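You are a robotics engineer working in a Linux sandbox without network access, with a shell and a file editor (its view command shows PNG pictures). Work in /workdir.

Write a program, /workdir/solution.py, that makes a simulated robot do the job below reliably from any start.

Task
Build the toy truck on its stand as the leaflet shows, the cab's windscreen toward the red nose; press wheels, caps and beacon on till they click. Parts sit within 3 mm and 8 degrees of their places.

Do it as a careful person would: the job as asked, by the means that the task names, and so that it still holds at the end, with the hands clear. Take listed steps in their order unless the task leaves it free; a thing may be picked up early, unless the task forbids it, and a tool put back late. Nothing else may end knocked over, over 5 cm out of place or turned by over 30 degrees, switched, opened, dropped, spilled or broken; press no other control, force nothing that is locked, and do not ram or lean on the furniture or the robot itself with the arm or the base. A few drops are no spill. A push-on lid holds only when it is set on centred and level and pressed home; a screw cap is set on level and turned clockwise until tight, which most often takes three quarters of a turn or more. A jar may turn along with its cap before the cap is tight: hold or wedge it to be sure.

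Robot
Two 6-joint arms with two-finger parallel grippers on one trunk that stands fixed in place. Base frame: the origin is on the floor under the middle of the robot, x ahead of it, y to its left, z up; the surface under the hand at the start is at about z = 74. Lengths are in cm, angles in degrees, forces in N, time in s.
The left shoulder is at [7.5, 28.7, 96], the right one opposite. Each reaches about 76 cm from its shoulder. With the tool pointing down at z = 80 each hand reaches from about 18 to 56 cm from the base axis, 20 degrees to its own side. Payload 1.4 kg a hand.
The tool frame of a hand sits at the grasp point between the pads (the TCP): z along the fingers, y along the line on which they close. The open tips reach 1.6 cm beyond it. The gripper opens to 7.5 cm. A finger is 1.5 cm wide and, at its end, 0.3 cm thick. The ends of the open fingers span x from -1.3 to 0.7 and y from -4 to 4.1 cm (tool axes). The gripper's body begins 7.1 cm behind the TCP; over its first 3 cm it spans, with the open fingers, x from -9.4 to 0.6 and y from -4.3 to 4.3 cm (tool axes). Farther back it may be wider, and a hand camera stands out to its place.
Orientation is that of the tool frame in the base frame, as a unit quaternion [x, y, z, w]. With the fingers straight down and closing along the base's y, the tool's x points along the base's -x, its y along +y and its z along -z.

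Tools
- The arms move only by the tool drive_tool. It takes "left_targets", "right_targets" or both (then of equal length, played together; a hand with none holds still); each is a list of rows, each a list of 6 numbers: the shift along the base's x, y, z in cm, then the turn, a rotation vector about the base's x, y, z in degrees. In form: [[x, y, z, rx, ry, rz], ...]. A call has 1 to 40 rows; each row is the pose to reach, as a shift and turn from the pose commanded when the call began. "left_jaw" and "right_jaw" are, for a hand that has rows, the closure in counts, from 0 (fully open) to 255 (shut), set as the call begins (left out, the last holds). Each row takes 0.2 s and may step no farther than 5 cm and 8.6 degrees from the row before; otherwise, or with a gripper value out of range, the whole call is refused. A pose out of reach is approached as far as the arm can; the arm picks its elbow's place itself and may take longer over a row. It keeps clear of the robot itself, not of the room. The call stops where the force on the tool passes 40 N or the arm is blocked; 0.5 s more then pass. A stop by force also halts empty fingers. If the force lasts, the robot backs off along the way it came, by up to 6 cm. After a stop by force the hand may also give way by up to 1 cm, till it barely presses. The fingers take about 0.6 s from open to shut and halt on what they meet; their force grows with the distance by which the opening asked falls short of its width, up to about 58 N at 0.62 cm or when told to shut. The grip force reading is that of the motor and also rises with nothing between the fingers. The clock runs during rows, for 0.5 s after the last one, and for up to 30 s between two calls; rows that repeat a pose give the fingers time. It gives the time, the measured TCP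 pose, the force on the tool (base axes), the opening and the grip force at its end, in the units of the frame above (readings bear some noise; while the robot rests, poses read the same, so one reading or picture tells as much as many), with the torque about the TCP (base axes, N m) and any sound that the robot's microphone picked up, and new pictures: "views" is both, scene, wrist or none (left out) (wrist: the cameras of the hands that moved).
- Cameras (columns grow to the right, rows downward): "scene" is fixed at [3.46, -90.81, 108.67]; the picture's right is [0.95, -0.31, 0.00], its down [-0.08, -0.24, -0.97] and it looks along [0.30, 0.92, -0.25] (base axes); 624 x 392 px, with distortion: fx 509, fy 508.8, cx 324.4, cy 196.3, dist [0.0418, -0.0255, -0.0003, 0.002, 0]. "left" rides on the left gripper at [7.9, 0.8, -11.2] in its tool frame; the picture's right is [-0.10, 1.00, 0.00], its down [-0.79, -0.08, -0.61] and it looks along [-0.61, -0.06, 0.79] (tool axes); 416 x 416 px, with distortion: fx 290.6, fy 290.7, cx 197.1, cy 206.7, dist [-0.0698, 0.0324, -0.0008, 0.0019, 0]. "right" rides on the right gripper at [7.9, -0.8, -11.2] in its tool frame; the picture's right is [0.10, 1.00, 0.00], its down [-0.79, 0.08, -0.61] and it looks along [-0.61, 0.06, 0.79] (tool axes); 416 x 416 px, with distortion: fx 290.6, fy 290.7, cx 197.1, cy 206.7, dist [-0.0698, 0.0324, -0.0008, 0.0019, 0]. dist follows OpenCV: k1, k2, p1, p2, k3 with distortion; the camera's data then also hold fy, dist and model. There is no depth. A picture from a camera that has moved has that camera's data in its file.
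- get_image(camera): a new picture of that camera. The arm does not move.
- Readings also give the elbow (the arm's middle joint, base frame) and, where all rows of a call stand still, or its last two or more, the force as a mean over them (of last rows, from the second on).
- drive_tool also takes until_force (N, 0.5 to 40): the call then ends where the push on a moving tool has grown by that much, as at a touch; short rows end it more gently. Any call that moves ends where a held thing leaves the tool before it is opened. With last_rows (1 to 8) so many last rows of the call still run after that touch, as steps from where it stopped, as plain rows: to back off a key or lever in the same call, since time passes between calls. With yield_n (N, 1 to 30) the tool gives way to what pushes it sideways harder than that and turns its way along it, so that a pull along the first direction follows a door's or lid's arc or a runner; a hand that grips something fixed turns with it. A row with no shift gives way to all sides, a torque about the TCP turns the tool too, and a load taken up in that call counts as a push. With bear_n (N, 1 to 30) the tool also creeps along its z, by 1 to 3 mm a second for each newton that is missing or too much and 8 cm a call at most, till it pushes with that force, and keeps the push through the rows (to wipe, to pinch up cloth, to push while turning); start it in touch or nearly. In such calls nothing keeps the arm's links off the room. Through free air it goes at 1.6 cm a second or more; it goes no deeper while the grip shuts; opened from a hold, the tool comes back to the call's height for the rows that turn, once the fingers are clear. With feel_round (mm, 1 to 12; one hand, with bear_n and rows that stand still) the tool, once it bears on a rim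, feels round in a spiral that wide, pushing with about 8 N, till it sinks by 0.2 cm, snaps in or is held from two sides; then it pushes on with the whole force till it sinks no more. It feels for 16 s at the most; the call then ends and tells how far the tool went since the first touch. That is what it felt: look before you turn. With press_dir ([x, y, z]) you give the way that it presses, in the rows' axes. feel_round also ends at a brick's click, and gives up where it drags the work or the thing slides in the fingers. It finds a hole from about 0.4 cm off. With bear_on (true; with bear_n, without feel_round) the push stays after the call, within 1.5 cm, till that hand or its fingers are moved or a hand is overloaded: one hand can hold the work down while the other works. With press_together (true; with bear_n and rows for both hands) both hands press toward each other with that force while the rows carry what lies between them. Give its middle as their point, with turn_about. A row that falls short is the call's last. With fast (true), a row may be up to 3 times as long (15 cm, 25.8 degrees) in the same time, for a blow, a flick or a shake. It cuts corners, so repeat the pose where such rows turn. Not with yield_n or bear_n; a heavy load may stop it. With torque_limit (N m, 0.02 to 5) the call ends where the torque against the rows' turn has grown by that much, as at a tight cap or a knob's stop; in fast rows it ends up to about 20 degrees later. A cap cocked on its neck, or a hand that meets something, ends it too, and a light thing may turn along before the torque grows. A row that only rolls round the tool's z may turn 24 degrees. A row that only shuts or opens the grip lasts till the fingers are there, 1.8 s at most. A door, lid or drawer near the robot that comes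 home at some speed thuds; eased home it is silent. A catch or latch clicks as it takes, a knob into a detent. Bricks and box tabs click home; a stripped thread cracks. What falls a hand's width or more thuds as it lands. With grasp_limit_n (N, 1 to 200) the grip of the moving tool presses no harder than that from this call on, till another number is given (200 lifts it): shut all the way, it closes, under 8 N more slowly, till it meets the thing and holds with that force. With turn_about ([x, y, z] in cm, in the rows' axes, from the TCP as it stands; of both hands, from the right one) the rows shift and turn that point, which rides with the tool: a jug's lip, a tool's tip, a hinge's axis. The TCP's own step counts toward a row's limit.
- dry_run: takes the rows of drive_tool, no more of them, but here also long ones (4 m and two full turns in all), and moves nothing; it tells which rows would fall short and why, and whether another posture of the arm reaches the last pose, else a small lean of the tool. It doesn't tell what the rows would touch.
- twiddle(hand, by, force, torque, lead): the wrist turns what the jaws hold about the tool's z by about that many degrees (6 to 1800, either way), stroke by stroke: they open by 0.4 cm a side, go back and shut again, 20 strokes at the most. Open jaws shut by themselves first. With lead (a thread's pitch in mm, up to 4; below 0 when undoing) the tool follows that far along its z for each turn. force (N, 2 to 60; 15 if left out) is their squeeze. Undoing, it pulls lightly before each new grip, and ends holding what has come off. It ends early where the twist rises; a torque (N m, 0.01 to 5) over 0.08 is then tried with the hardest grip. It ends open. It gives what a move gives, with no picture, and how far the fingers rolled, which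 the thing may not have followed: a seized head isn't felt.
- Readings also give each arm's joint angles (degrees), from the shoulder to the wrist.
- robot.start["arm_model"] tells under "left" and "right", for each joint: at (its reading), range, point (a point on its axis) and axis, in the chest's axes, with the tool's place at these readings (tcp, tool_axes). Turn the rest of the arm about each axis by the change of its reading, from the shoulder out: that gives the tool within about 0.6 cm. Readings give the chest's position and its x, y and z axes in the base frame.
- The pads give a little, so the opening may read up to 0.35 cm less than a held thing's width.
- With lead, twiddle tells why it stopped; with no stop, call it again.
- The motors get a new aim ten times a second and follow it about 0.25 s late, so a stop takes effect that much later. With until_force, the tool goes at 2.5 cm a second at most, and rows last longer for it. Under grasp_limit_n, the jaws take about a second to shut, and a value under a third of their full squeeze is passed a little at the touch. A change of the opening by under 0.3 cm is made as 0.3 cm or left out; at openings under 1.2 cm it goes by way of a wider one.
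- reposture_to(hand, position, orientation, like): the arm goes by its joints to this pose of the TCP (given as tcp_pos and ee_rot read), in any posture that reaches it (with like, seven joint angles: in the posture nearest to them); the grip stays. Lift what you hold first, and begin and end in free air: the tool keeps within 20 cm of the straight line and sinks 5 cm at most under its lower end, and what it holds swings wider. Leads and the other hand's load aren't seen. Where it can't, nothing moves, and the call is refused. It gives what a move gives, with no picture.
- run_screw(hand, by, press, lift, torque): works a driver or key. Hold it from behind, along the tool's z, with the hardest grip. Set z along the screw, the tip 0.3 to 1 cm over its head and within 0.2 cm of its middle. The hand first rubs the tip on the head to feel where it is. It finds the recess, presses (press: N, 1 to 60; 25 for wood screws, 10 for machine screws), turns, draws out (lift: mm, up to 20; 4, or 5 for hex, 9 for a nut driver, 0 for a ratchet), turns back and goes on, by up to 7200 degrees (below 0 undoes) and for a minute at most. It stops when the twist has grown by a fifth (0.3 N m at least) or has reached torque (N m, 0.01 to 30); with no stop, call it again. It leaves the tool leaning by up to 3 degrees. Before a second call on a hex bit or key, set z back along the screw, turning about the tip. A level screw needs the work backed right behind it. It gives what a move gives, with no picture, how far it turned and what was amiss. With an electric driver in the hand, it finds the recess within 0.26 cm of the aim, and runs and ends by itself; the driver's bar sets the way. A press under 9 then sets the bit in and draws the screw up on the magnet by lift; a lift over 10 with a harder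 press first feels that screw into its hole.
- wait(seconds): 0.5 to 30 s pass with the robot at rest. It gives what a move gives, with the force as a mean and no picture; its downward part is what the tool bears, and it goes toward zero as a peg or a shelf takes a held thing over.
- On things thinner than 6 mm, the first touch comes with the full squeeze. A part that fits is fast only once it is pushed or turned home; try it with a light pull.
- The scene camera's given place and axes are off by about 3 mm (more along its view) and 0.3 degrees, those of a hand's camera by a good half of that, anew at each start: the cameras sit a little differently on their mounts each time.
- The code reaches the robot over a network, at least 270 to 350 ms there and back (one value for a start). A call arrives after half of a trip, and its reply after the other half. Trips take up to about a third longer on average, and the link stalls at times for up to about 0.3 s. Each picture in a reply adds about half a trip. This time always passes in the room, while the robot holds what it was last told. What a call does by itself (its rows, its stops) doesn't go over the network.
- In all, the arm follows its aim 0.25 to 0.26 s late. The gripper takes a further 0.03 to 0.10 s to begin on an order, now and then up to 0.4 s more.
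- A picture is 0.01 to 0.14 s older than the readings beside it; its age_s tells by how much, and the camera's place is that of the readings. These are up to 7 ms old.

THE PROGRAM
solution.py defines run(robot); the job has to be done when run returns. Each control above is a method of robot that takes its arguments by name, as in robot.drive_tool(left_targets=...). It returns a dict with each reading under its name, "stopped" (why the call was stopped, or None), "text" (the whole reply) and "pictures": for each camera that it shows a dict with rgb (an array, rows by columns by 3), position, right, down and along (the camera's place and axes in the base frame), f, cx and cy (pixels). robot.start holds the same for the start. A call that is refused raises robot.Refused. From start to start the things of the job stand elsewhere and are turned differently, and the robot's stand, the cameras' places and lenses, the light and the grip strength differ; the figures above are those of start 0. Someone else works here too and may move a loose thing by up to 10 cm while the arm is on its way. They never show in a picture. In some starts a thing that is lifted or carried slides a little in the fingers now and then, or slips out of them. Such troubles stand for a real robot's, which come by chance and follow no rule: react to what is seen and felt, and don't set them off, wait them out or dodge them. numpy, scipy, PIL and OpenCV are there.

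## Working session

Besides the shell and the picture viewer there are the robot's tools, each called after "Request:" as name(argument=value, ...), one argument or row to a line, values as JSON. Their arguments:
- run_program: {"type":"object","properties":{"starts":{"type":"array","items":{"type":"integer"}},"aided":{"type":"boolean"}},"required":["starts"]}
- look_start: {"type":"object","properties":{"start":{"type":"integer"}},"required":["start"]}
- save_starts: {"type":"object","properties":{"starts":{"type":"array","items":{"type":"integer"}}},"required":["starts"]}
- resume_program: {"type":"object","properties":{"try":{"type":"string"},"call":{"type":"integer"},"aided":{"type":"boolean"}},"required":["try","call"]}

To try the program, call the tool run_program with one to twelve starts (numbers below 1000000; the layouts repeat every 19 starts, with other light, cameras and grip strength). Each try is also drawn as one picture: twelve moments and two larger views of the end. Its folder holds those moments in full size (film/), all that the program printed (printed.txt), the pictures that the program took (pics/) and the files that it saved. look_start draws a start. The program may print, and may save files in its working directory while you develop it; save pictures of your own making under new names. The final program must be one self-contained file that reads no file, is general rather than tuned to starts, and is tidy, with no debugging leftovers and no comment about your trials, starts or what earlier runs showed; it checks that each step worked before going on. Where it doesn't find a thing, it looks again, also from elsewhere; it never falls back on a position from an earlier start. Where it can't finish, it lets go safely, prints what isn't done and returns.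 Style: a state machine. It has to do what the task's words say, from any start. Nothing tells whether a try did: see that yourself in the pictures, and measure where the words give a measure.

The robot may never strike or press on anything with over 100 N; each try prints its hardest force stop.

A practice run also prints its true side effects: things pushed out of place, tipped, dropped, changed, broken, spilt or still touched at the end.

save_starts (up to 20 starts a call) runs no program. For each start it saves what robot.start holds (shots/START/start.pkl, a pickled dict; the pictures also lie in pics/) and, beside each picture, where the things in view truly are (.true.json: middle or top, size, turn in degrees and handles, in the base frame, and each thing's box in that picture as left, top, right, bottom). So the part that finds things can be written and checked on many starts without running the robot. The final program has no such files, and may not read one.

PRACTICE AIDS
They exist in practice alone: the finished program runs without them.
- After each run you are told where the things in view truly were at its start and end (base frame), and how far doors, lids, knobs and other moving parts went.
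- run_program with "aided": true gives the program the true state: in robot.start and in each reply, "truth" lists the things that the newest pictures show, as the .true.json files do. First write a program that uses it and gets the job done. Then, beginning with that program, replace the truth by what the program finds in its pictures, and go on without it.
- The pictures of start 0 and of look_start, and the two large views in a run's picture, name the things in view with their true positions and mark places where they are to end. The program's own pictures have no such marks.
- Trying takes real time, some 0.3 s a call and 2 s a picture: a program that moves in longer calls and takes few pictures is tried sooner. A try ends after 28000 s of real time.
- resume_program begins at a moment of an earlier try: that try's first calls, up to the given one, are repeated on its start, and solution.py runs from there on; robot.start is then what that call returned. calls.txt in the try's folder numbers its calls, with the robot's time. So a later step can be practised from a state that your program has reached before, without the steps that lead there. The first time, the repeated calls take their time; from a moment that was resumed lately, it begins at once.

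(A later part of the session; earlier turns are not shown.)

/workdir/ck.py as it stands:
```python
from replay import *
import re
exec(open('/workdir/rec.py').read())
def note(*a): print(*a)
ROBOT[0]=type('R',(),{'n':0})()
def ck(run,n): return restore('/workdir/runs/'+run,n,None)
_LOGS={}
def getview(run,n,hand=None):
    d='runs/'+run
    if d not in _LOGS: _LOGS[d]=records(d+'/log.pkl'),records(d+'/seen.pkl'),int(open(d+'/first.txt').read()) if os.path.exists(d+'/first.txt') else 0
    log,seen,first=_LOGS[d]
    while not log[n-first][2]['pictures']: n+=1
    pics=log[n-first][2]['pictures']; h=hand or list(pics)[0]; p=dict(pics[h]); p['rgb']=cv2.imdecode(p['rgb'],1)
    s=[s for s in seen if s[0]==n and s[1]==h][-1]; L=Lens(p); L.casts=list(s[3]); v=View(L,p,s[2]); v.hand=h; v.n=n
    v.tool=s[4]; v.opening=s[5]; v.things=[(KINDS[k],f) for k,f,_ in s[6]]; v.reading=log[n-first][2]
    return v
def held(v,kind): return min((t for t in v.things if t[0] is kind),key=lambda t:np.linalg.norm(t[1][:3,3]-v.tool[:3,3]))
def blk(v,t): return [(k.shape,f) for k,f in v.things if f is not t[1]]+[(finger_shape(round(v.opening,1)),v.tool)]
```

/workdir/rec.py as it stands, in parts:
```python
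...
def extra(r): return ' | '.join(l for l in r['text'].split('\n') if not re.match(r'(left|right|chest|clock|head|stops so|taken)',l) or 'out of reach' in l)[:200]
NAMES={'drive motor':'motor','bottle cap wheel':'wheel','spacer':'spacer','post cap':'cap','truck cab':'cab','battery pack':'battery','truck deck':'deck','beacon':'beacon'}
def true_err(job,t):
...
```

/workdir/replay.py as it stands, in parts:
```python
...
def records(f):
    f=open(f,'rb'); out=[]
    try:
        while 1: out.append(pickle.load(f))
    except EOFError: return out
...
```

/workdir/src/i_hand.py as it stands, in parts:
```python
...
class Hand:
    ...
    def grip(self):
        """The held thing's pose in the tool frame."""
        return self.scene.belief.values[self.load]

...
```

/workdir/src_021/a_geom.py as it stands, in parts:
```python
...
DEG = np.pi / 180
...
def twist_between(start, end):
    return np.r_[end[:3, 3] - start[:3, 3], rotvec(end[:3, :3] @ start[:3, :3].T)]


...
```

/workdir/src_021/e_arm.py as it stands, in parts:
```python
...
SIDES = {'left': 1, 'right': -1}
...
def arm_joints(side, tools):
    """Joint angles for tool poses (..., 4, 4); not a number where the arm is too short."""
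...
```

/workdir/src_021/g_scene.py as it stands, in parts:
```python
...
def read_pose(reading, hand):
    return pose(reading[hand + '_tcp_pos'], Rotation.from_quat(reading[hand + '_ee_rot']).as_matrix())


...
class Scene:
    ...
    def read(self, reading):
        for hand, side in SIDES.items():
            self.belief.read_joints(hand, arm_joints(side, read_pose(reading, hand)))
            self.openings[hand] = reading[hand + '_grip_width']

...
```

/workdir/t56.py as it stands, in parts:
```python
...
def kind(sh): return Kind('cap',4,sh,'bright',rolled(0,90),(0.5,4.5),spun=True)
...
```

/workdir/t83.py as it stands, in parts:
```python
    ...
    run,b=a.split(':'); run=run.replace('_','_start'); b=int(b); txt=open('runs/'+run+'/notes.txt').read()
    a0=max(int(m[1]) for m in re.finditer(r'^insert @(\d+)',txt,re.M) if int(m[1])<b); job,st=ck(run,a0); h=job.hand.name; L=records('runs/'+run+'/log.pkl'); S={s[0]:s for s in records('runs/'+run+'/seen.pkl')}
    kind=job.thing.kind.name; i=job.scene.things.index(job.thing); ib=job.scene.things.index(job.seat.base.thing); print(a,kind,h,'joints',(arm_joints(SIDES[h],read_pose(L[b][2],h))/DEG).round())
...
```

```bash
cd /workdir && cat nn.sh; ./nn.sh 021_start25 476 500 150; echo; ./nn.sh 021_start29 436 459 150
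```

```text
#!/bin/bash
# nn.sh run from to [width]
awk -v a=$2 -v b=$3 '{ if (match($0,/[#@][0-9]+/)) n=substr($0,RSTART+1,RLENGTH-1)+0; if (n>=a && n<=b) print }' runs/$1/notes.txt | grep -vE '^(choose|release|plan|recover|bring|insert|check|pick) @' | grep -vE "${5:-^  #[0-9]+ [lr] }" | sed -E 's/ +/ /g; s/\[ /[/g; s/ \]/]/g' | cut -c1-${4:-170}
 I mouth cap #476 off [0.01 0.03 1.08] ang 0.2 F [1. -1. 2.] w 1.15 
 I adv #477 off [-0. 0.13 1.06] ang 1.5 F [4. -6. 7.] w 1.15 
 I adv #478 off [-0.02 0.1 1.3] ang 0.7 F [-1. 6. -1.] w 1.15 
 I mouth cap #481 off [-0.04 -0.03 1.12] ang 0.3 F [1. 3. 2.] w 1.15 
 I adv #482 off [-0.19 0.06 1.1] ang 1.2 F [1. -1. 6.] w 1.15 
 I adv #483 off [-0.11 -0.18 1.04] ang 0.1 F [-1. 4. -1.] w 1.15 
 I mouth cap #485 off [0.03 0.09 1.11] ang 0.2 F [-1. 1. 3.] w 1.15 
 I adv #486 off [0.02 0.17 1.08] ang 1.4 F [2. -1. 6.] w 1.15 
 I adv #487 off [-0. 0.11 1.24] ang 0.6 F [2. -2. 1.] w 1.15 
 I mouth cap #491 off [0.08 0.03 1.09] ang 0.1 F [1. 4. 2.] w 1.15 
 I adv #492 off [-0.01 0.11 1.1] ang 2.0 F [3. -0. 7.] w 1.15 
 I adv #493 off [-0.08 0.04 1.29] ang 1.2 F [0. 3. 0.] w 1.15 
 I mouth cap #497 off [-0.06 0.02 1.14] ang 0.2 F [1. -2. 3.] w 1.15 
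 I adv #498 off [-0.07 0.12 1.12] ang 1.8 F [3. -1. 8.] w 1.15 
 I adv #499 off [-0.12 0.03 1.26] ang 1.3 F [-1. 5. 2.] w 1.15 
 SETBACK @499 insert: the cap does not go in
put_down @500 cap right

 I mouth cap #436 off [-0.02 -0. 1.03] ang 0.1 F [0. -4. 1.] w 1.15 
 I adv #437 off [0.01 0.07 0.35] ang 0.1 F [-0. -1. 2.] w 1.15 
 I adv #438 off [-0.01 0.03 1.02] ang 0.1 F [-1. -0. -1.] w 1.15 
 I mouth cap #441 off [-0.01 -0.14 1.16] ang 0.1 F [-0. -3. 0.] w 1.15 
 I adv #442 off [-0.01 -0.17 0.28] ang 0.1 F [-0. -3. 1.] w 1.15 
 I adv #443 off [-0.05 -0.13 1.07] ang 0.2 F [-1. -0. -1.] w 1.15 
 I mouth cap #447 off [-0.04 0.04 1.12] ang 0.3 F [1. -0. 1.] w 1.15 
 I adv #448 off [-0. 0.07 0.34] ang 0.5 F [1. -2. 2.] w 1.15 
 I adv #449 off [-0.07 0.02 1.04] ang 0.6 F [-0. 1. -1.] w 1.15 
 I mouth cap #452 off [0.07 -0.05 0.93] ang 0.2 F [1. 2. 0.] w 1.15 
 I adv #453 off [0.1 0.04 0.44] ang 0.4 F [-0. -1. 1.] w 1.15 
 I adv #454 off [0.04 -0.01 1.06] ang 0.1 F [0. 1. -1.] w 1.15 
 I mouth cap #456 off [-0.07 0.02 0.96] ang 0.4 F [-1. -4. 1.] w 1.15 
 I adv #457 off [-0.01 0.05 0.52] ang 0.2 F [2. -1. 1.] w 1.15 
 I adv #458 off [0.01 -0.05 1.18] ang 0.4 F [0. -0. -1.] w 1.15 
 SETBACK @458 insert: the cap does not go in
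put_down @459 cap left
```

```bash
cd /workdir && ./nn.sh 021_start25 648 706 150
```

```text
 I adv #648 off [0.01 -0. 0.63] ang 0.3 F [3. -6. 1.] w 1.47 
 I adv #649 off [-0.04 -0.03 1.29] ang 0.3 F [1. -2. -1.] w 1.47 
 I mouth beacon #651 off [-0.05 0. 1.21] ang 0.3 F [0. 0. 1.] w 1.47 
 I adv #652 off [0.03 -0.03 0.59] ang 0.5 F [1. -0. 4.] w 1.47 
 I adv #653 off [-0.02 -0.08 1.28] ang 0.4 F [1. -0. 0.] w 1.47 
 I mouth beacon #654 off [0.01 -0.1 0.9] ang 0.2 F [-1. 3. 1.] w 1.47 
 I adv #655 off [0.02 -0.05 0.56] ang 0.4 F [1. 2. 3.] w 1.47 
 I adv #656 off [-0.04 -0.12 1.17] ang 0.4 F [-0. -0. -1.] w 1.47 
 I mouth beacon #659 off [-0.02 0.1 1.42] ang 0.3 F [-0. -0. 1.] w 1.47 
 I adv #660 off [0.03 -0.01 0.53] ang 0.6 F [0. 3. 4.] w 1.47 
 I adv #661 off [-0.03 0.04 1.34] ang 0.6 F [2. -3. -1.] w 1.47 
 I mouth beacon #663 off [0.09 -0.04 0.91] ang 0.3 F [0. -0. -0.] w 1.47 
 I adv #664 off [0.02 -0.02 0.51] ang 0.2 F [-0. 3. 3.] w 1.47 
 I adv #665 off [0.03 -0.03 0.52] ang 0.2 F [2. -1. 2.] w 1.47 
 I adv #666 off [-0.02 -0.11 1.29] ang 0.3 F [1. 1. -1.] w 1.47 
 I mouth beacon #672 off [-0.02 0.08 1.31] ang 0.3 F [2. -7. -1.] w 1.47 
 I adv #673 off [-0.13 0.14 1.11] ang 1.1 F [2. -1. 4.] w 1.47 
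 I adv #674 off [-0.11 -0.07 1.29] ang 0.7 F [0. 0. -1.] w 1.47 
 SETBACK @674 insert: the beacon does not go in
put_down @674 beacon right
 I adv #676 off [24.73 -18.41 -9.49] ang 3.3 F [-0. -1. 2.] w 1.47 
study @678 beacon right
 move beacon right w 1.6 cost 4.8 z [0. -0.01 -1.] [0. 0. -1.] from [34.7 -23.1 75.9] to [37.7 -14.8 75.9] rest
 I jaws #683 1.44 58.9 
put_down @685 beacon right
study @689 beacon right
 move beacon left w 1.6 cost 2.3 z [0.5 0.06 -0.86] [0.35 0.28 -0.89] from [37.5 -14.9 75.8] to [53.3 2. 84.] seat
 I jaws #696 1.44 59.3 
 relocate #699 cab dec:66,94/104/4 sta:59,80/40/0 cha:35,66/46/3 cab:55,80/95/11 mot:80,97/33/0 mot:80,98/35/0 mot:66,93/35/1 mot:40,51/9/0! bat:77,91
 SETBACK @699 bring: the cab may have left its place
put_down @699 beacon left
 I adv #701 off [17.37 -15.48 -8.42] ang 5.7 F [-5. -2. 2.] w 1.44 
 relocate #704 cab dec:46,74/57/1 sta:59,92/40/1 cha:62,93/24/0 cab:77,87/113/4 mot:38,88/7/0 mot:19,27/2/0! mot:41,60/17/1 bat:45,68/6/0 whe:56,86/19
 I verdict #704 cab False 0.6814899
 I verdict #705 cab False 0.75777864
 SETBACK @705 check: the cab does not sit in its place
study @705 cab left
 move cab left w 4.6 cost 2.8 z [-0.01 -0.32 -0.95] [0. -0.5 -0.87] from [53.2 2.7 81.9] to [53.2 1.8 81.6] seat
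```

```bash
cd /workdir && cat show.py | head -30; export OMP_NUM_THREADS=1 OPENBLAS_NUM_THREADS=1; python3 show.py 021_start29 3 1.2 - +436 +437 +438 +441 +442 +443; ./nn.sh 021_start29 430 443 220 XXXX | grep -E '^ #'
```

```text
# usage: show.py run cols scale crop n1 n2 ... [run2 n..]   (n = call number; suffix l/r picks the hand; prefix + draws the estimate)
from replay import *
a=sys.argv; cols=int(a[2]); scale=float(a[3]); crop=None if a[4]=='-' else [int(x) for x in a[4].split(',')]
KINDS={k.name:k for k in [CHASSIS,STAND,MAT,LEAFLET]+LOOSE_KINDS}
ims=[]
for x in [a[1]]+a[5:]:
    if 'start' in x:
        d='runs/'+x; log=records(d+'/log.pkl'); seen=records(d+'/seen.pkl') if os.path.exists(d+'/seen.pkl') else []
        first=int(open(d+'/first.txt').read()) if os.path.exists(d+'/first.txt') else 0; continue
    over=x[0]=='+'; x=x.lstrip('+'); h={'l':'left','r':'right'}.get(x[-1]); n=int(x.rstrip('lr'))
    while not log[n-first][2]['pictures']: n+=1
    pics=log[n-first][2]['pictures']; h=h or list(pics)[0]; p=dict(pics[h]); p['rgb']=cv2.imdecode(p['rgb'],1)
    s=[s for s in seen if s[0]==n and s[1]==h]; L=Lens(p)
    if s: L.casts=list(s[-1][3])
    v=View(L,p,s[-1][2] if s else np.eye(4))
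    items=[(KINDS[k].shape,f) for k,f,_ in s[-1][6] if k not in('mat','leaflet')] if over and s else []
    ims.append(draw(v,items,scale,crop,others=[(finger_shape(round(s[-1][5],1)),s[-1][4])] if items else (),text='%s #%d %s'%(d[-7:],n,h)))
sheet(ims,'v/a.png',cols,1)
 #430 l dec:58,92/84/9 sta:56,87/31/0 cha:29,67/31/0 mot:61,80/32/0 mot:66,94/29/0 mot:76,85/26/0 mot:50,85/5/0! whe:49,70/15/0 whe:50,73/14/0 whe:74,93/27/0 cap:28,79/11/0 cap:28,80/20/0
 #431 l dec:57,91/79/8 sta:54,81/29/1 cha:28,67/27/0 mot:60,77/31/0 mot:63,98/26/0 mot:86,97/29/0 whe:46,64/11/0 whe:46,67/13/0 whe:69,89/25/0 cap:28,79/11/0 cap:29,80/20/0
 #433 l dec:57,91/84/5 sta:58,87/32/0 cha:30,63/33/0 mot:62,79/32/0 mot:64,94/30/0 mot:82,91/28/0 mot:49,85/6/0 whe:50,64/16/0 whe:44,61/12/0 whe:67,91/25/0 cap:29,76/12/0 cap:28,77/19/0
 #434 l dec:57,93/83/4 sta:56,91/31/1 cha:30,64/33/1 mot:64,82/33/0 mot:65,96/29/0 mot:80,93/27/0 mot:18,35/2/0! whe:50,64/16/0 whe:44,57/12/0 whe:65,94/23/0 cap:29,78/12/0 cap:28,79/19/0
 #435 l dec:57,93/82/4 sta:56,88/31/0 cha:29,65/30/0 mot:70,89/36/1 mot:64,95/28/0 mot:73,85/25/0 mot:23,47/2/0! whe:49,65/15/0 whe:46,64/13/0 whe:70,93/26/0 cap:30,81/12/0 cap:31,83/21/0
 #436 l dec:59,92/84/5 sta:57,83/31/0 cha:30,67/32/0 mot:64,80/33/0 mot:64,92/28/0 mot:83,91/28/0 mot:36,65/3/0! whe:48,64/14/0 whe:46,64/13/0 whe:69,94/26/0 cap:29,77/12/0 cap:28,82/19/0
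 #437 l dec:59,90/80/5 sta:55,84/28/0 cha:28,71/27/0 mot:68,92/36/1 mot:66,90/27/0 mot:78,89/27/0 whe:43,56/9/0 whe:45,64/13/0 whe:67,94/23/0 cap:26,74/10/0 cap:30,81/21/0
 #439 l dec:60,91/85/5 sta:54,83/28/0 cha:31,69/34/0 mot:67,80/35/0 mot:68,91/29/0 mot:79,89/27/0 mot:21,45/2/0! whe:47,64/13/0 whe:42,58/12/0 whe:65,94/23/0 cap:26,74/11/0 cap:29,80/20/0
 #440 l dec:62,92/87/5 sta:56,88/30/0 cha:28,60/29/0 mot:64,79/33/0 mot:63,88/28/0 mot:74,84/26/0 mot:51,93/4/0! whe:52,69/15/0 whe:50,67/15/0 whe:63,90/23/0 cap:32,81/13/0 cap:31,85/22/0
 #441 l dec:58,92/84/8 sta:60,85/34/0 cha:33,68/36/2 mot:69,86/36/1 mot:60,94/27/1 mot:78,91/27/1 mot:59,92/6/0 whe:48,62/16/0 whe:41,52/12/0 whe:66,94/26/0 cap:28,74/11/0 cap:27,76/18/0
 #442 l dec:61,91/82/4 sta:55,85/29/0 cha:33,62/33/1 mot:65,80/34/0 mot:63,95/25/0 mot:75,86/27/0 whe:45,59/11/0 whe:48,63/14/0 whe:61,91/23/0 cap:32,78/13/0 cap:28,83/19/0
```

View /workdir/v/a.png

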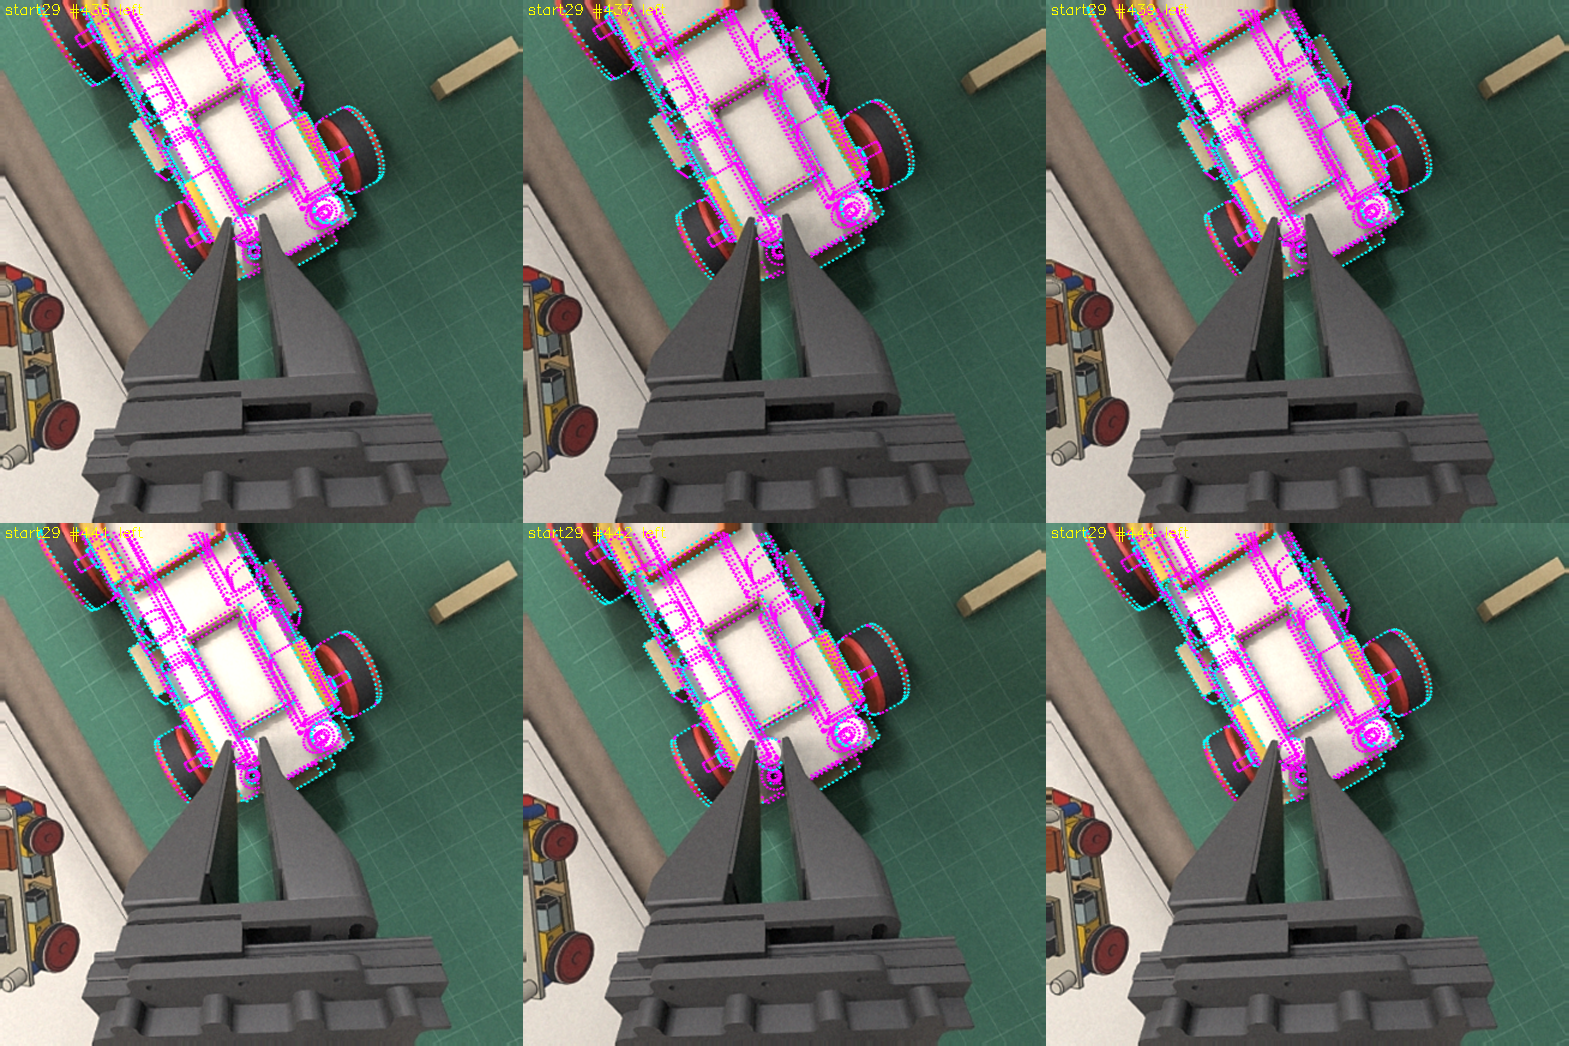

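```bash
cd /workdir && export OMP_NUM_THREADS=1 OPENBLAS_NUM_THREADS=1; cat > t85.py <<'E'
from ck import *
import sys
for a in sys.argv[1:]:
    run,a0,b=a.split(':'); run=run.replace('_','_start'); b=int(b); txt=open('runs/'+run+'/notes.txt').read()
    c0=max(int(m[1]) for m in re.finditer(r'^insert @(\d+)',txt,re.M) if int(m[1])<b); job,st=ck(run,c0); h=job.hand.name; L=records('runs/'+run+'/log.pkl'); S={s[0]:s for s in records('runs/'+run+'/seen.pkl')}
    i=job.scene.things.index(job.thing); ib=job.scene.things.index(job.seat.base.thing); print(a,job.thing,h,'joints',(arm_joints(SIDES[h],read_pose(L[b][2],h))/DEG).round(),'grip',job.hand.grip[:3,3])
    B0=None
    for n in range(int(a0),b+1):
        if n in S and len(S[n][6])==len(job.scene.things):
            B=S[n][6][ib][1]; F=S[n][6][i][1]; T=S[n][4]; B0=B if B0 is None else B0
            tr=[x for x in (L[n][2].get('truth') or []) if x['name'] in('post cap','beacon') and np.linalg.norm(np.array(x['centre'])-F[:3,3])<1.5]
            print('  ',n,'seat',(B@job.seat.frame)[:3,3],'tilt',twist_between(B0,B)[3:]/DEG,'part',F[:3,3],'read z %.2f'%L[n][2][h+'_tcp_pos'][2],'true',tr[0]['centre'] if tr else '')
E
python3 t85.py 021_29:430:458 021_25:640:674 021_25:468:486
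```

```text
021_29:430:458 cap left joints [20. 62. 59. 63. 50. 84.] grip [-0.19  0.    1.47]
   430 seat [44.87  0.23 80.51] tilt [0. 0. 0.] part [44.7  -0.57 81.68] read z 83.82 true [44.9, -0.9, 81.7]
   431 seat [44.87  0.23 80.51] tilt [ 0.    0.01 -0.01] part [44.77 -0.65 81.02] read z 83.16 true [44.9, -1.0, 81.0]
   433 seat [44.87  0.24 80.51] tilt [ 0.02  0.03 -0.01] part [44.6  -0.73 81.75] read z 83.88 true [44.8, -1.1, 81.7]
   434 seat [44.87  0.24 80.51] tilt [ 0.03  0.06 -0.01] part [44.65 -0.73 81.64] read z 83.77 true [44.8, -1.1, 81.6]
   435 seat [44.88  0.24 80.5 ] tilt [ 0.03  0.07 -0.02] part [44.61 -0.56 81.6 ] read z 83.74 true [44.8, -0.9, 81.6]
   436 seat [44.88  0.24 80.5 ] tilt [ 0.04  0.07 -0.03] part [44.68 -0.58 81.57] read z 83.74 true [44.8, -0.9, 81.6]
   437 seat [44.87  0.24 80.5 ] tilt [0.05 0.08 0.  ] part [44.75 -0.61 80.88] read z 83.03 true [44.9, -1.0, 80.9]
   439 seat [44.88  0.24 80.5 ] tilt [ 0.06  0.06 -0.03] part [44.77 -0.59 81.7 ] read z 83.83 true [44.9, -0.9, 81.7]
   440 seat [44.88  0.24 80.5 ] tilt [ 0.07  0.08 -0.03] part [44.61 -0.52 81.61] read z 83.75 true [44.8, -0.9, 81.6]
   441 seat [44.89  0.24 80.49] tilt [ 0.06  0.15 -0.07] part [44.55 -0.59 81.68] read z 83.82 true [44.7, -1.0, 81.7]
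   442 seat [44.89  0.25 80.49] tilt [ 0.06  0.19 -0.09] part [44.52 -0.59 80.8 ] read z 82.93 true [44.7, -1.0, 80.8]
   444 seat [44.88  0.25 80.48] tilt [ 0.05  0.19 -0.05] part [44.73 -0.66 81.57] read z 83.70 true [44.9, -1.0, 81.6]
   445 seat [44.89  0.25 80.48] tilt [ 0.05  0.21 -0.05] part [44.72 -0.64 81.63] read z 83.75 true [44.9, -1.0, 81.6]
   446 seat [44.89  0.24 80.48] tilt [ 0.05  0.21 -0.04] part [44.82 -0.67 81.59] read z 83.73 true [45.0, -1.0, 81.6]
   447 seat [44.89  0.24 80.48] tilt [ 0.07  0.2  -0.05] part [44.73 -0.56 81.63] read z 83.79 true [44.9, -0.9, 81.6]
   448 seat [44.88  0.25 80.48] tilt [ 0.06  0.21 -0.03] part [44.76 -0.6  80.85] read z 82.96 true [44.9, -0.9, 80.8]
   450 seat [44.89  0.24 80.48] tilt [ 0.07  0.2  -0.08] part [44.65 -0.55 81.61] read z 83.74 true [44.8, -0.9, 81.6]
   451 seat [44.89  0.24 80.47] tilt [ 0.07  0.21 -0.08] part [44.67 -0.73 81.67] read z 83.81 true [44.9, -1.1, 81.7]
   452 seat [44.89  0.25 80.47] tilt [ 0.04  0.26 -0.08] part [44.65 -0.66 81.43] read z 83.60 true [44.8, -1.0, 81.4]
   453 seat [44.89  0.25 80.46] tilt [ 0.02  0.31 -0.08] part [44.74 -0.69 80.93] read z 83.08 true [44.9, -1.0, 80.9]
   455 seat [44.9   0.27 80.46] tilt [ 0.01  0.32 -0.09] part [44.68 -0.59 81.7 ] read z 83.85 true [44.8, -1.0, 81.7]
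   456 seat [44.9   0.26 80.46] tilt [ 0.02  0.31 -0.09] part [44.73 -0.51 81.45] read z 83.60 true [44.9, -0.9, 81.5]
   457 seat [44.9   0.26 80.45] tilt [ 0.01  0.32 -0.08] part [44.75 -0.58 81.01] read z 83.14 true [44.9, -0.9, 81.0]
021_25:640:674 beacon right joints [ 21.  67.  39.  66.  59. 114.] grip [-0.09 -0.    1.39]
   640 seat [53.14  2.08 84.28] tilt [0. 0. 0.] part [ 34.84 -23.18  75.87] read z 80.63 true 
   641 seat [53.14  2.08 84.28] tilt [ 0. -0. -0.] part [ 34.84 -23.18  75.87] read z 78.32 true Traceback (most recent call last):
  File "/workdir/t85.py", line 12, in <module>
    print('  ',n,'seat',(B@job.seat.frame)[:3,3],'tilt',twist_between(B0,B)[3:]/DEG,'part',F[:3,3],'read z %.2f'%L[n][2][h+'_tcp_pos'][2],'true',tr[0]['centre'] if tr else '')
                                                                                                                 ~~~~~~~^^^^^^^^^^^^^^
KeyError: 'right_tcp_pos'
```

```bash
cd /workdir && export OMP_NUM_THREADS=1 OPENBLAS_NUM_THREADS=1; sed -i "s/L\[n\]\[2\]\[h+'_tcp_pos'\]\[2\]/L[n][2].get(h+'_tcp_pos',[0,0,0])[2]/" t85.py; python3 t85.py 021_25:646:656 021_25:468:479; cat > t86.py <<'E'
from ck import *
import sys,glob
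for run in sorted(glob.glob('runs/%s_start*'%sys.argv[1])):
    run=run[5:]; txt=open('runs/'+run+'/notes.txt').read(); out=[]
    for m in re.finditer(r'^insert @(\d+)',txt,re.M):
        job,st=ck(run,int(m[1]))
        if job.spin is not None: out.append('%s%.2f'%(job.thing.kind.name[:2],np.linalg.norm(job.spin[:3,3])))
    print(run,' '.join(out))
E
python3 t86.py 021
```

```text
021_25:646:656 beacon right joints [ 22.  68.  37.  69.  59. 113.] grip [-0.09 -0.    1.39]
   646 seat [53.19  2.   83.9 ] tilt [0. 0. 0.] part [53.16  2.18 87.73] read z 89.00 true 
   647 seat [53.23  1.97 83.73] tilt [0.03 0.11 0.1 ] part [53.32  1.98 85.19] read z 86.50 true 
   648 seat [53.29  1.98 83.67] tilt [0.01 0.31 0.29] part [53.33  1.99 84.3 ] read z 85.54 true 
   650 seat [53.29  1.99 83.69] tilt [-0.    0.35  0.25] part [53.3   2.01 84.68] read z 86.02 true 
   651 seat [53.3   1.97 83.68] tilt [0.05 0.38 0.24] part [53.38  2.05 84.88] read z 86.18 true 
   652 seat [53.31  1.97 83.68] tilt [0.08 0.42 0.3 ] part [53.32  1.96 84.27] read z 85.53 true 
   654 seat [53.26  1.98 83.7 ] tilt [0.08 0.17 0.14] part [53.22  1.99 84.61] read z 85.95 true 
   655 seat [53.23  1.97 83.71] tilt [ 0.13 -0.02  0.11] part [53.21  1.96 84.27] read z 85.57 true 
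021_25:468:479 cap right joints [17. 63. 55. 59. 56. 98.] grip [-0.01 -0.    1.44]
   468 seat [51.4  -2.08 80.52] tilt [0. 0. 0.] part [51.42 -2.12 81.58] read z 83.00 true 
   469 seat [51.4  -2.08 80.51] tilt [ 0.04 -0.04  0.02] part [51.51 -2.2  81.66] read z 82.82 true 
   470 seat [51.4  -2.08 80.5 ] tilt [ 0.08 -0.07  0.04] part [51.43 -2.12 81.56] read z 82.74 true 
   471 seat [51.4  -2.05 80.5 ] tilt [ 0.13 -0.09  0.08] part [51.5  -1.97 81.56] read z 82.63 true 
   473 seat [51.4  -2.05 80.49] tilt [ 0.17 -0.11  0.07] part [51.24 -1.87 81.67] read z 82.81 true 
   474 seat [51.4  -2.05 80.49] tilt [ 0.19 -0.14  0.07] part [51.38 -1.9  81.71] read z 82.85 true 
   475 seat [51.4  -2.05 80.49] tilt [ 0.22 -0.17  0.07] part [51.32 -2.01 81.6 ] read z 82.77 true 
   476 seat [51.39 -2.05 80.48] tilt [ 0.24 -0.21  0.06] part [51.42 -2.06 81.56] read z 82.69 true 
   477 seat [51.4  -2.03 80.48] tilt [ 0.26 -0.23  0.09] part [51.52 -2.03 81.54] read z 82.55 true 
   479 seat [51.38 -2.04 80.48] tilt [ 0.27 -0.27  0.02] part [51.38 -2.13 81.55] read z 82.68 true 
021_start19 mo0.00 mo0.00 mo0.01 mo0.00 wh0.00 wh0.00 wh0.02 wh0.00 sp0.00 sp0.00 sp0.00 sp0.00 de0.02 ca0.01 ca0.00 ca0.00 ca0.00 ba0.00 ca0.00 be0.00
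021_start20 mo0.01 mo0.00 mo0.01 mo0.01 wh0.00 wh0.01 wh0.01 wh0.01 sp0.00 sp0.00 sp0.00 sp0.00 de0.01 ca0.00 ca0.00 ca0.00 ca0.00 ca0.00 ba0.05 ca0.00 be0.00
021_start21 mo0.01 mo0.00 mo0.00 mo0.01 wh0.01 wh0.02 wh0.00 wh0.00 sp0.00 sp0.00 sp0.00 sp0.00 de0.01 ca0.00 ca0.01 ca0.00 ca0.00 ba0.00 ca0.00 be0.00
021_start23 mo0.01 mo0.00 mo0.00 mo0.00 wh0.00 wh0.00 wh0.01 wh0.00 sp0.00 sp0.00 sp0.00 sp0.01 de0.01 ca0.00 ca0.00 ca0.00 ca0.00 ca0.00 ba0.00 ca0.01 be0.00
021_start25 mo0.00 mo0.00 mo0.00 mo0.00 wh0.00 wh0.00 wh0.00 wh0.00 sp0.01 sp0.00 sp0.00 sp0.02 de0.02 ca0.02 ca0.00 ca0.00 ca0.00 ca0.00 ba0.00 ca0.02 be0.00 ca0.03 be0.00
021_start26 mo0.00 mo0.00 mo0.00 mo0.00 wh0.00 wh0.00 wh0.00 wh0.00 sp0.01 sp0.00 sp0.01 sp0.00 de0.01 ca0.00 ca0.00 ca0.00 ca0.02 ba0.01 ca0.00 be0.00
021_start27 mo0.01 mo0.01 mo0.01 mo0.00 wh0.01 wh0.01 wh0.00 wh0.00 wh0.00 mo0.01 wh0.00 sp0.00 sp0.02 sp0.00 sp0.01 de0.01 ca0.00 ca0.00 ca0.00 ca0.00 ba0.03 ca0.00 be0.00
021_start28 mo0.00 mo0.00 mo0.00 mo0.00 mo0.00 mo0.00 mo0.00 mo0.00 mo0.01 mo0.01
021_start29 mo0.02 mo0.00 mo0.01 mo0.01 wh0.01 wh0.01 wh0.00 wh0.01 sp0.00 sp0.00 sp0.00 sp0.00 de0.01 ca0.00 ca0.00 ca0.00 ca0.86 ca0.01 ba0.00 ca0.00 be0.00
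021_start34 mo0.01 mo0.01 mo0.00 mo0.00 wh0.00 wh0.00 wh0.00 wh0.00 sp0.00 sp0.00 sp0.00 sp0.00 de0.01 ca0.00 ca0.01 ca0.00 ca0.00 ba0.01 ca0.03 be0.00
021_start35 mo0.00 mo0.01 mo0.01 mo0.01 wh0.01 wh0.04 wh0.00 wh0.05 sp0.01 sp0.01 sp0.00 sp0.00 sp0.00 de0.01 ca0.00 ca0.00 ca0.00 ca0.03 ca0.00 ba0.00 ca0.01 ca0.02 be0.00
021_start36 mo0.00 mo0.00 mo0.00 mo0.00 mo0.01 wh0.02 wh0.05 wh0.01 wh0.01 sp0.00 sp0.00 sp0.00 sp0.00 sp0.01 sp0.00 de0.03 ca0.00 ca0.01 ca0.00 ca0.00 ba0.00 ca0.03 be0.00
```

```bash
cd /workdir && export OMP_NUM_THREADS=1 OPENBLAS_NUM_THREADS=1; python3 show.py 021_start25 4 2.0 110,90,290,270 476 477 +477 +482 646 +646 648 +648; ./nn.sh 021_start25 500 530 170; ./nn.sh 021_start25 625 648 200 XXXX | cut -c1-200
```

```text
put_down @500 cap right
 I adv #502 off [17.61 3.07 -4.44] ang 1.4 F [1. -3. 4.] w 1.15 
study @504 cap right
 move cap right w 1.3 cost 2.5 z [0.02 0.09 -1.] [0.08 -0.04 -1.] from [54.7 -19.1 75.8] to [51.3 -2. 80.7] seat
 I jaws #509 1.15 58.7 
 I mouth cap #515 off [-0.02 -0. 1.1] ang 0.3 F [0. 0. 1.] w 1.15 
 I adv #516 off [-0. 0. 0.21] ang 0.3 F [0. 1. 0.] w 1.15 
 I adv #517 off [-0.01 0.05 0.16] ang 0.2 F [2. -4. 2.] w 1.15 
 I push #518 None [-0. -0. -18.] [0.02 0.09 -0.06] heard: snap
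 I in #518 off [-0.09 0.03 0.04] ang 0.6 F [-0. -1. 2.] w 1.15 heard: snap
 I verdict #520 cap True 0.959293
 I sits cap #520 off [0.02 0.01 -0.01] ang 0.2 F [-0. 1. 1.] w 1.85 
study @520 cap right
 move cap right w 1.3 cost 3.3 z [0.09 0.42 -0.9] [0.04 0.42 -0.91] from [53.9 -28.6 74.7] to [55. -2. 80.7] seat
 I jaws #526 1.19 59.0 
 relocate #528 cap cap:65,88/30/1
 relocate #529 cap dec:49,83/63/2 sta:62,86/37/1 cha:38,76/38/0 mot:75,98/31/0 mot:53,90/4/1! mot:60,78/9/0 mot:87,98/32/0 whe:59,85/24/0 whe:41,54/19/0 cap:23,66/16/0 ca
 #625 r dec:63,88/53/2 sta:72,100/27/0 cha:29,66/25/0 cab:57,89/58/7 mot:31,60/4/0! mot:63,91/23/0 mot:57,80/21/0 mot:66,86/26/2 bat:72,93/19/3 whe:72,90/18/0 whe:51,64/8/0 whe:54,67/9/0 whe:75,94/7/0
 #626 r dec:56,83/47/2 sta:68,98/26/0 cha:31,54/26/0! cab:46,76/47/4 mot:44,84/6/0 mot:58,92/17/0 mot:64,89/22/0 mot:61,83/23/0 bat:71,89/15/1 whe:74,97/19/1 whe:58,77/7/0 whe:45,62/8/0 cap:65,93/18/1
 #627 r dec:55,86/48/1 sta:71,99/27/0 cha:28,48/23/0! cab:49,80/50/4 mot:46,82/6/0 mot:47,88/13/0 mot:66,91/23/0 mot:69,98/27/0 bat:74,90/15/0 whe:66,97/17/0 whe:52,68/6/0 whe:43,54/7/0 cap:76,93/21/1
 #628 r dec:52,82/47/1 sta:66,99/25/0 cha:27,55/23/0! cab:45,76/46/3 mot:43,81/6/0 mot:49,91/14/0 mot:64,90/22/0 mot:70,91/29/0 bat:72,88/15/0 whe:66,95/18/0 whe:51,64/6/0 whe:45,62/9/0 cap:75,97/20/1
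 #629 r dec:53,83/44/1 sta:65,97/25/0 cha:27,53/22/0! cab:47,74/48/3 mot:59,88/13/0 mot:51,85/15/0 mot:65,92/22/0 mot:62,82/25/0 bat:74,88/14/0 whe:62,92/17/0 whe:51,65/6/1 whe:49,60/9/0 cap:73,96/22/
 #630 r dec:56,87/47/1 sta:66,98/25/0 cha:27,51/23/0! cab:46,76/47/4 mot:39,77/5/0! mot:51,88/16/0 mot:56,86/20/0 mot:58,87/24/1 bat:77,92/16/0 whe:62,93/16/0 whe:50,67/6/1 whe:45,61/8/0 cap:69,91/20/
 I mouth cab #630 off [0.05 -0.01 0.67] ang [0.2 -0.1 0.1] F [0. 1. -1.] w 4.51 
 #631 r dec:56,87/49/1 sta:68,98/26/0 cha:27,52/22/0! cab:42,82/43/4 mot:46,82/6/0 mot:48,93/14/0 mot:65,90/23/0 mot:65,90/26/0 bat:78,93/16/0 whe:64,92/16/0 whe:47,58/6/1 whe:48,61/8/0 cap:62,82/23/0
 I adv #631 off [-0.11 0.1 0.48] ang [0.2 0.3 0.1] F [1. -1. 1.] w 4.51 
 I adv #632 off [-0. 0.02 0.99] ang [0. 0.2 0.1] F [-2. 1. -1.] w 4.51 
 #633 r dec:55,87/49/1 sta:66,92/24/0 cha:27,50/23/0! cab:40,79/41/3 mot:41,85/5/0! mot:53,89/18/0 mot:64,86/24/0 mot:66,92/27/0 bat:72,90/18/1 whe:59,87/15/0 whe:50,60/7/0 whe:56,72/9/0 whe:73,87/6/0
 #634 r dec:57,90/49/1 sta:72,100/27/0 cha:28,61/23/0 cab:48,84/49/4 mot:55,86/11/0 mot:52,94/16/0 mot:65,91/24/0 mot:65,91/24/1 bat:76,89/17/0 whe:59,91/14/0 whe:47,60/6/1 whe:49,65/9/0 cap:69,91/21/
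 #635 r dec:57,90/49/2 sta:64,92/24/0 cha:27,48/23/0! cab:43,85/44/4 mot:43,90/5/0! mot:55,87/17/0 mot:63,86/23/0 mot:65,89/25/0 bat:77,89/18/0 whe:62,89/15/0 whe:50,58/7/0 whe:44,57/8/0 cap:77,92/23/
 I mouth cab #635 off [-0.06 0.04 0.89] ang [-0. 0.1 0.1] F [1. -3. -1.] w 4.51 
 #636 r dec:53,82/47/0 sta:66,99/24/0 cha:25,49/20/0! cab:42,79/40/4 mot:59,92/12/0 mot:46,89/14/0 mot:63,90/22/0 mot:73,93/28/1 bat:80,91/16/0 whe:59,89/14/0 whe:52,65/7/1 whe:52,67/9/0 cap:70,81/26/
 I adv #636 off [-0.03 -0.01 0.21] ang [0.1 0.1 0.1] F [-0. 1. 1.] w 4.51 
 I in #636 off [-0.03 -0.01 0.21] ang [0.1 0.1 0.1] F [-0. 1. 1.] w 4.51 
 #638 r dec:53,88/65/0 sta:69,100/26/0 cha:33,68/31/1 cab:44,76/45/2 mot:61,81/29/0 mot:61,94/24/0 mot:62,88/24/0 mot:64,97/24/1 bat:73,93/21/1 whe:58,88/13/0 whe:38,56/6/0! whe:46,70/10/0 whe:70,94/8
 relocate #638 cab dec:53,88/65/0 sta:69,100/26/0 cha:33,68/31/1 cab:70,82/87/4 mot:61,81/29/0 mot:61,94/24/0 mot:62,88/24/0 mot:64,97/24/1 bat:73,93/21/1 whe:58,88/13/0 whe:38,56/6/0! whe:46,70/10/0 
 I verdict #638 cab True 0.7792066
 I sits cab #638 off [-0.17 -0.22 0.16] ang [-2.5 -1.9 -0.1] F [2. -1. -2.] w 5.14 
study @638 beacon right
 #639 r bea:79,99/81/1
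 move beacon right w 1.6 cost 2.5 z [0.09 0.49 -0.87] [-0.04 0.47 -0.88] from [34.8 -23.2 75.9] to [53.1 2.1 84.5] seat
 #640 r bea:73,93/77/0
 #641 r bea:57,78/58/1
 I jaws #643 1.47 59.5 
 #644 r bea:72,88/48/0
 #645 r bea:80,98/53/0
 #646 r dec:66,90/77/0 sta:62,90/39/0 cha:31,62/35/1 cab:66,73/39/5 mot:76,96/32/0 mot:63,95/33/0 mot:66,91/34/0 mot:80,99/41/0 bat:56,76/20/1 whe:51,73/21/0 whe:41,53/16/0 whe:43,59/13/0 whe:52,76/20
 #647 r dec:61,92/64/2 sta:62,87/37/0 cha:25,50/28/0! cab:66,79/42/4 mot:74,96/32/1 mot:57,96/24/0 mot:61,83/32/0 mot:83,99/42/0 bat:60,79/22/1 whe:52,77/22/0 whe:39,52/12/0! whe:46,60/15/0 whe:52,61/
 I mouth beacon #647 off [0.03 0.01 1.46] ang 0.7 F [0. -2. -0.] w 1.47 
 #648 r dec:61,91/62/1 sta:58,80/34/0 cha:27,51/24/0! cab:81,96/52/7 mot:78,97/35/1 mot:58,89/23/0 mot:65,86/34/0 mot:81,99/39/1 bat:63,81/23/1 whe:51,79/21/0 whe:33,44/8/0! whe:49,62/16/0 whe:57,71/1
 I adv #648 off [0.01 -0. 0.63] ang 0.3 F [3. -6. 1.] w 1.47 
```

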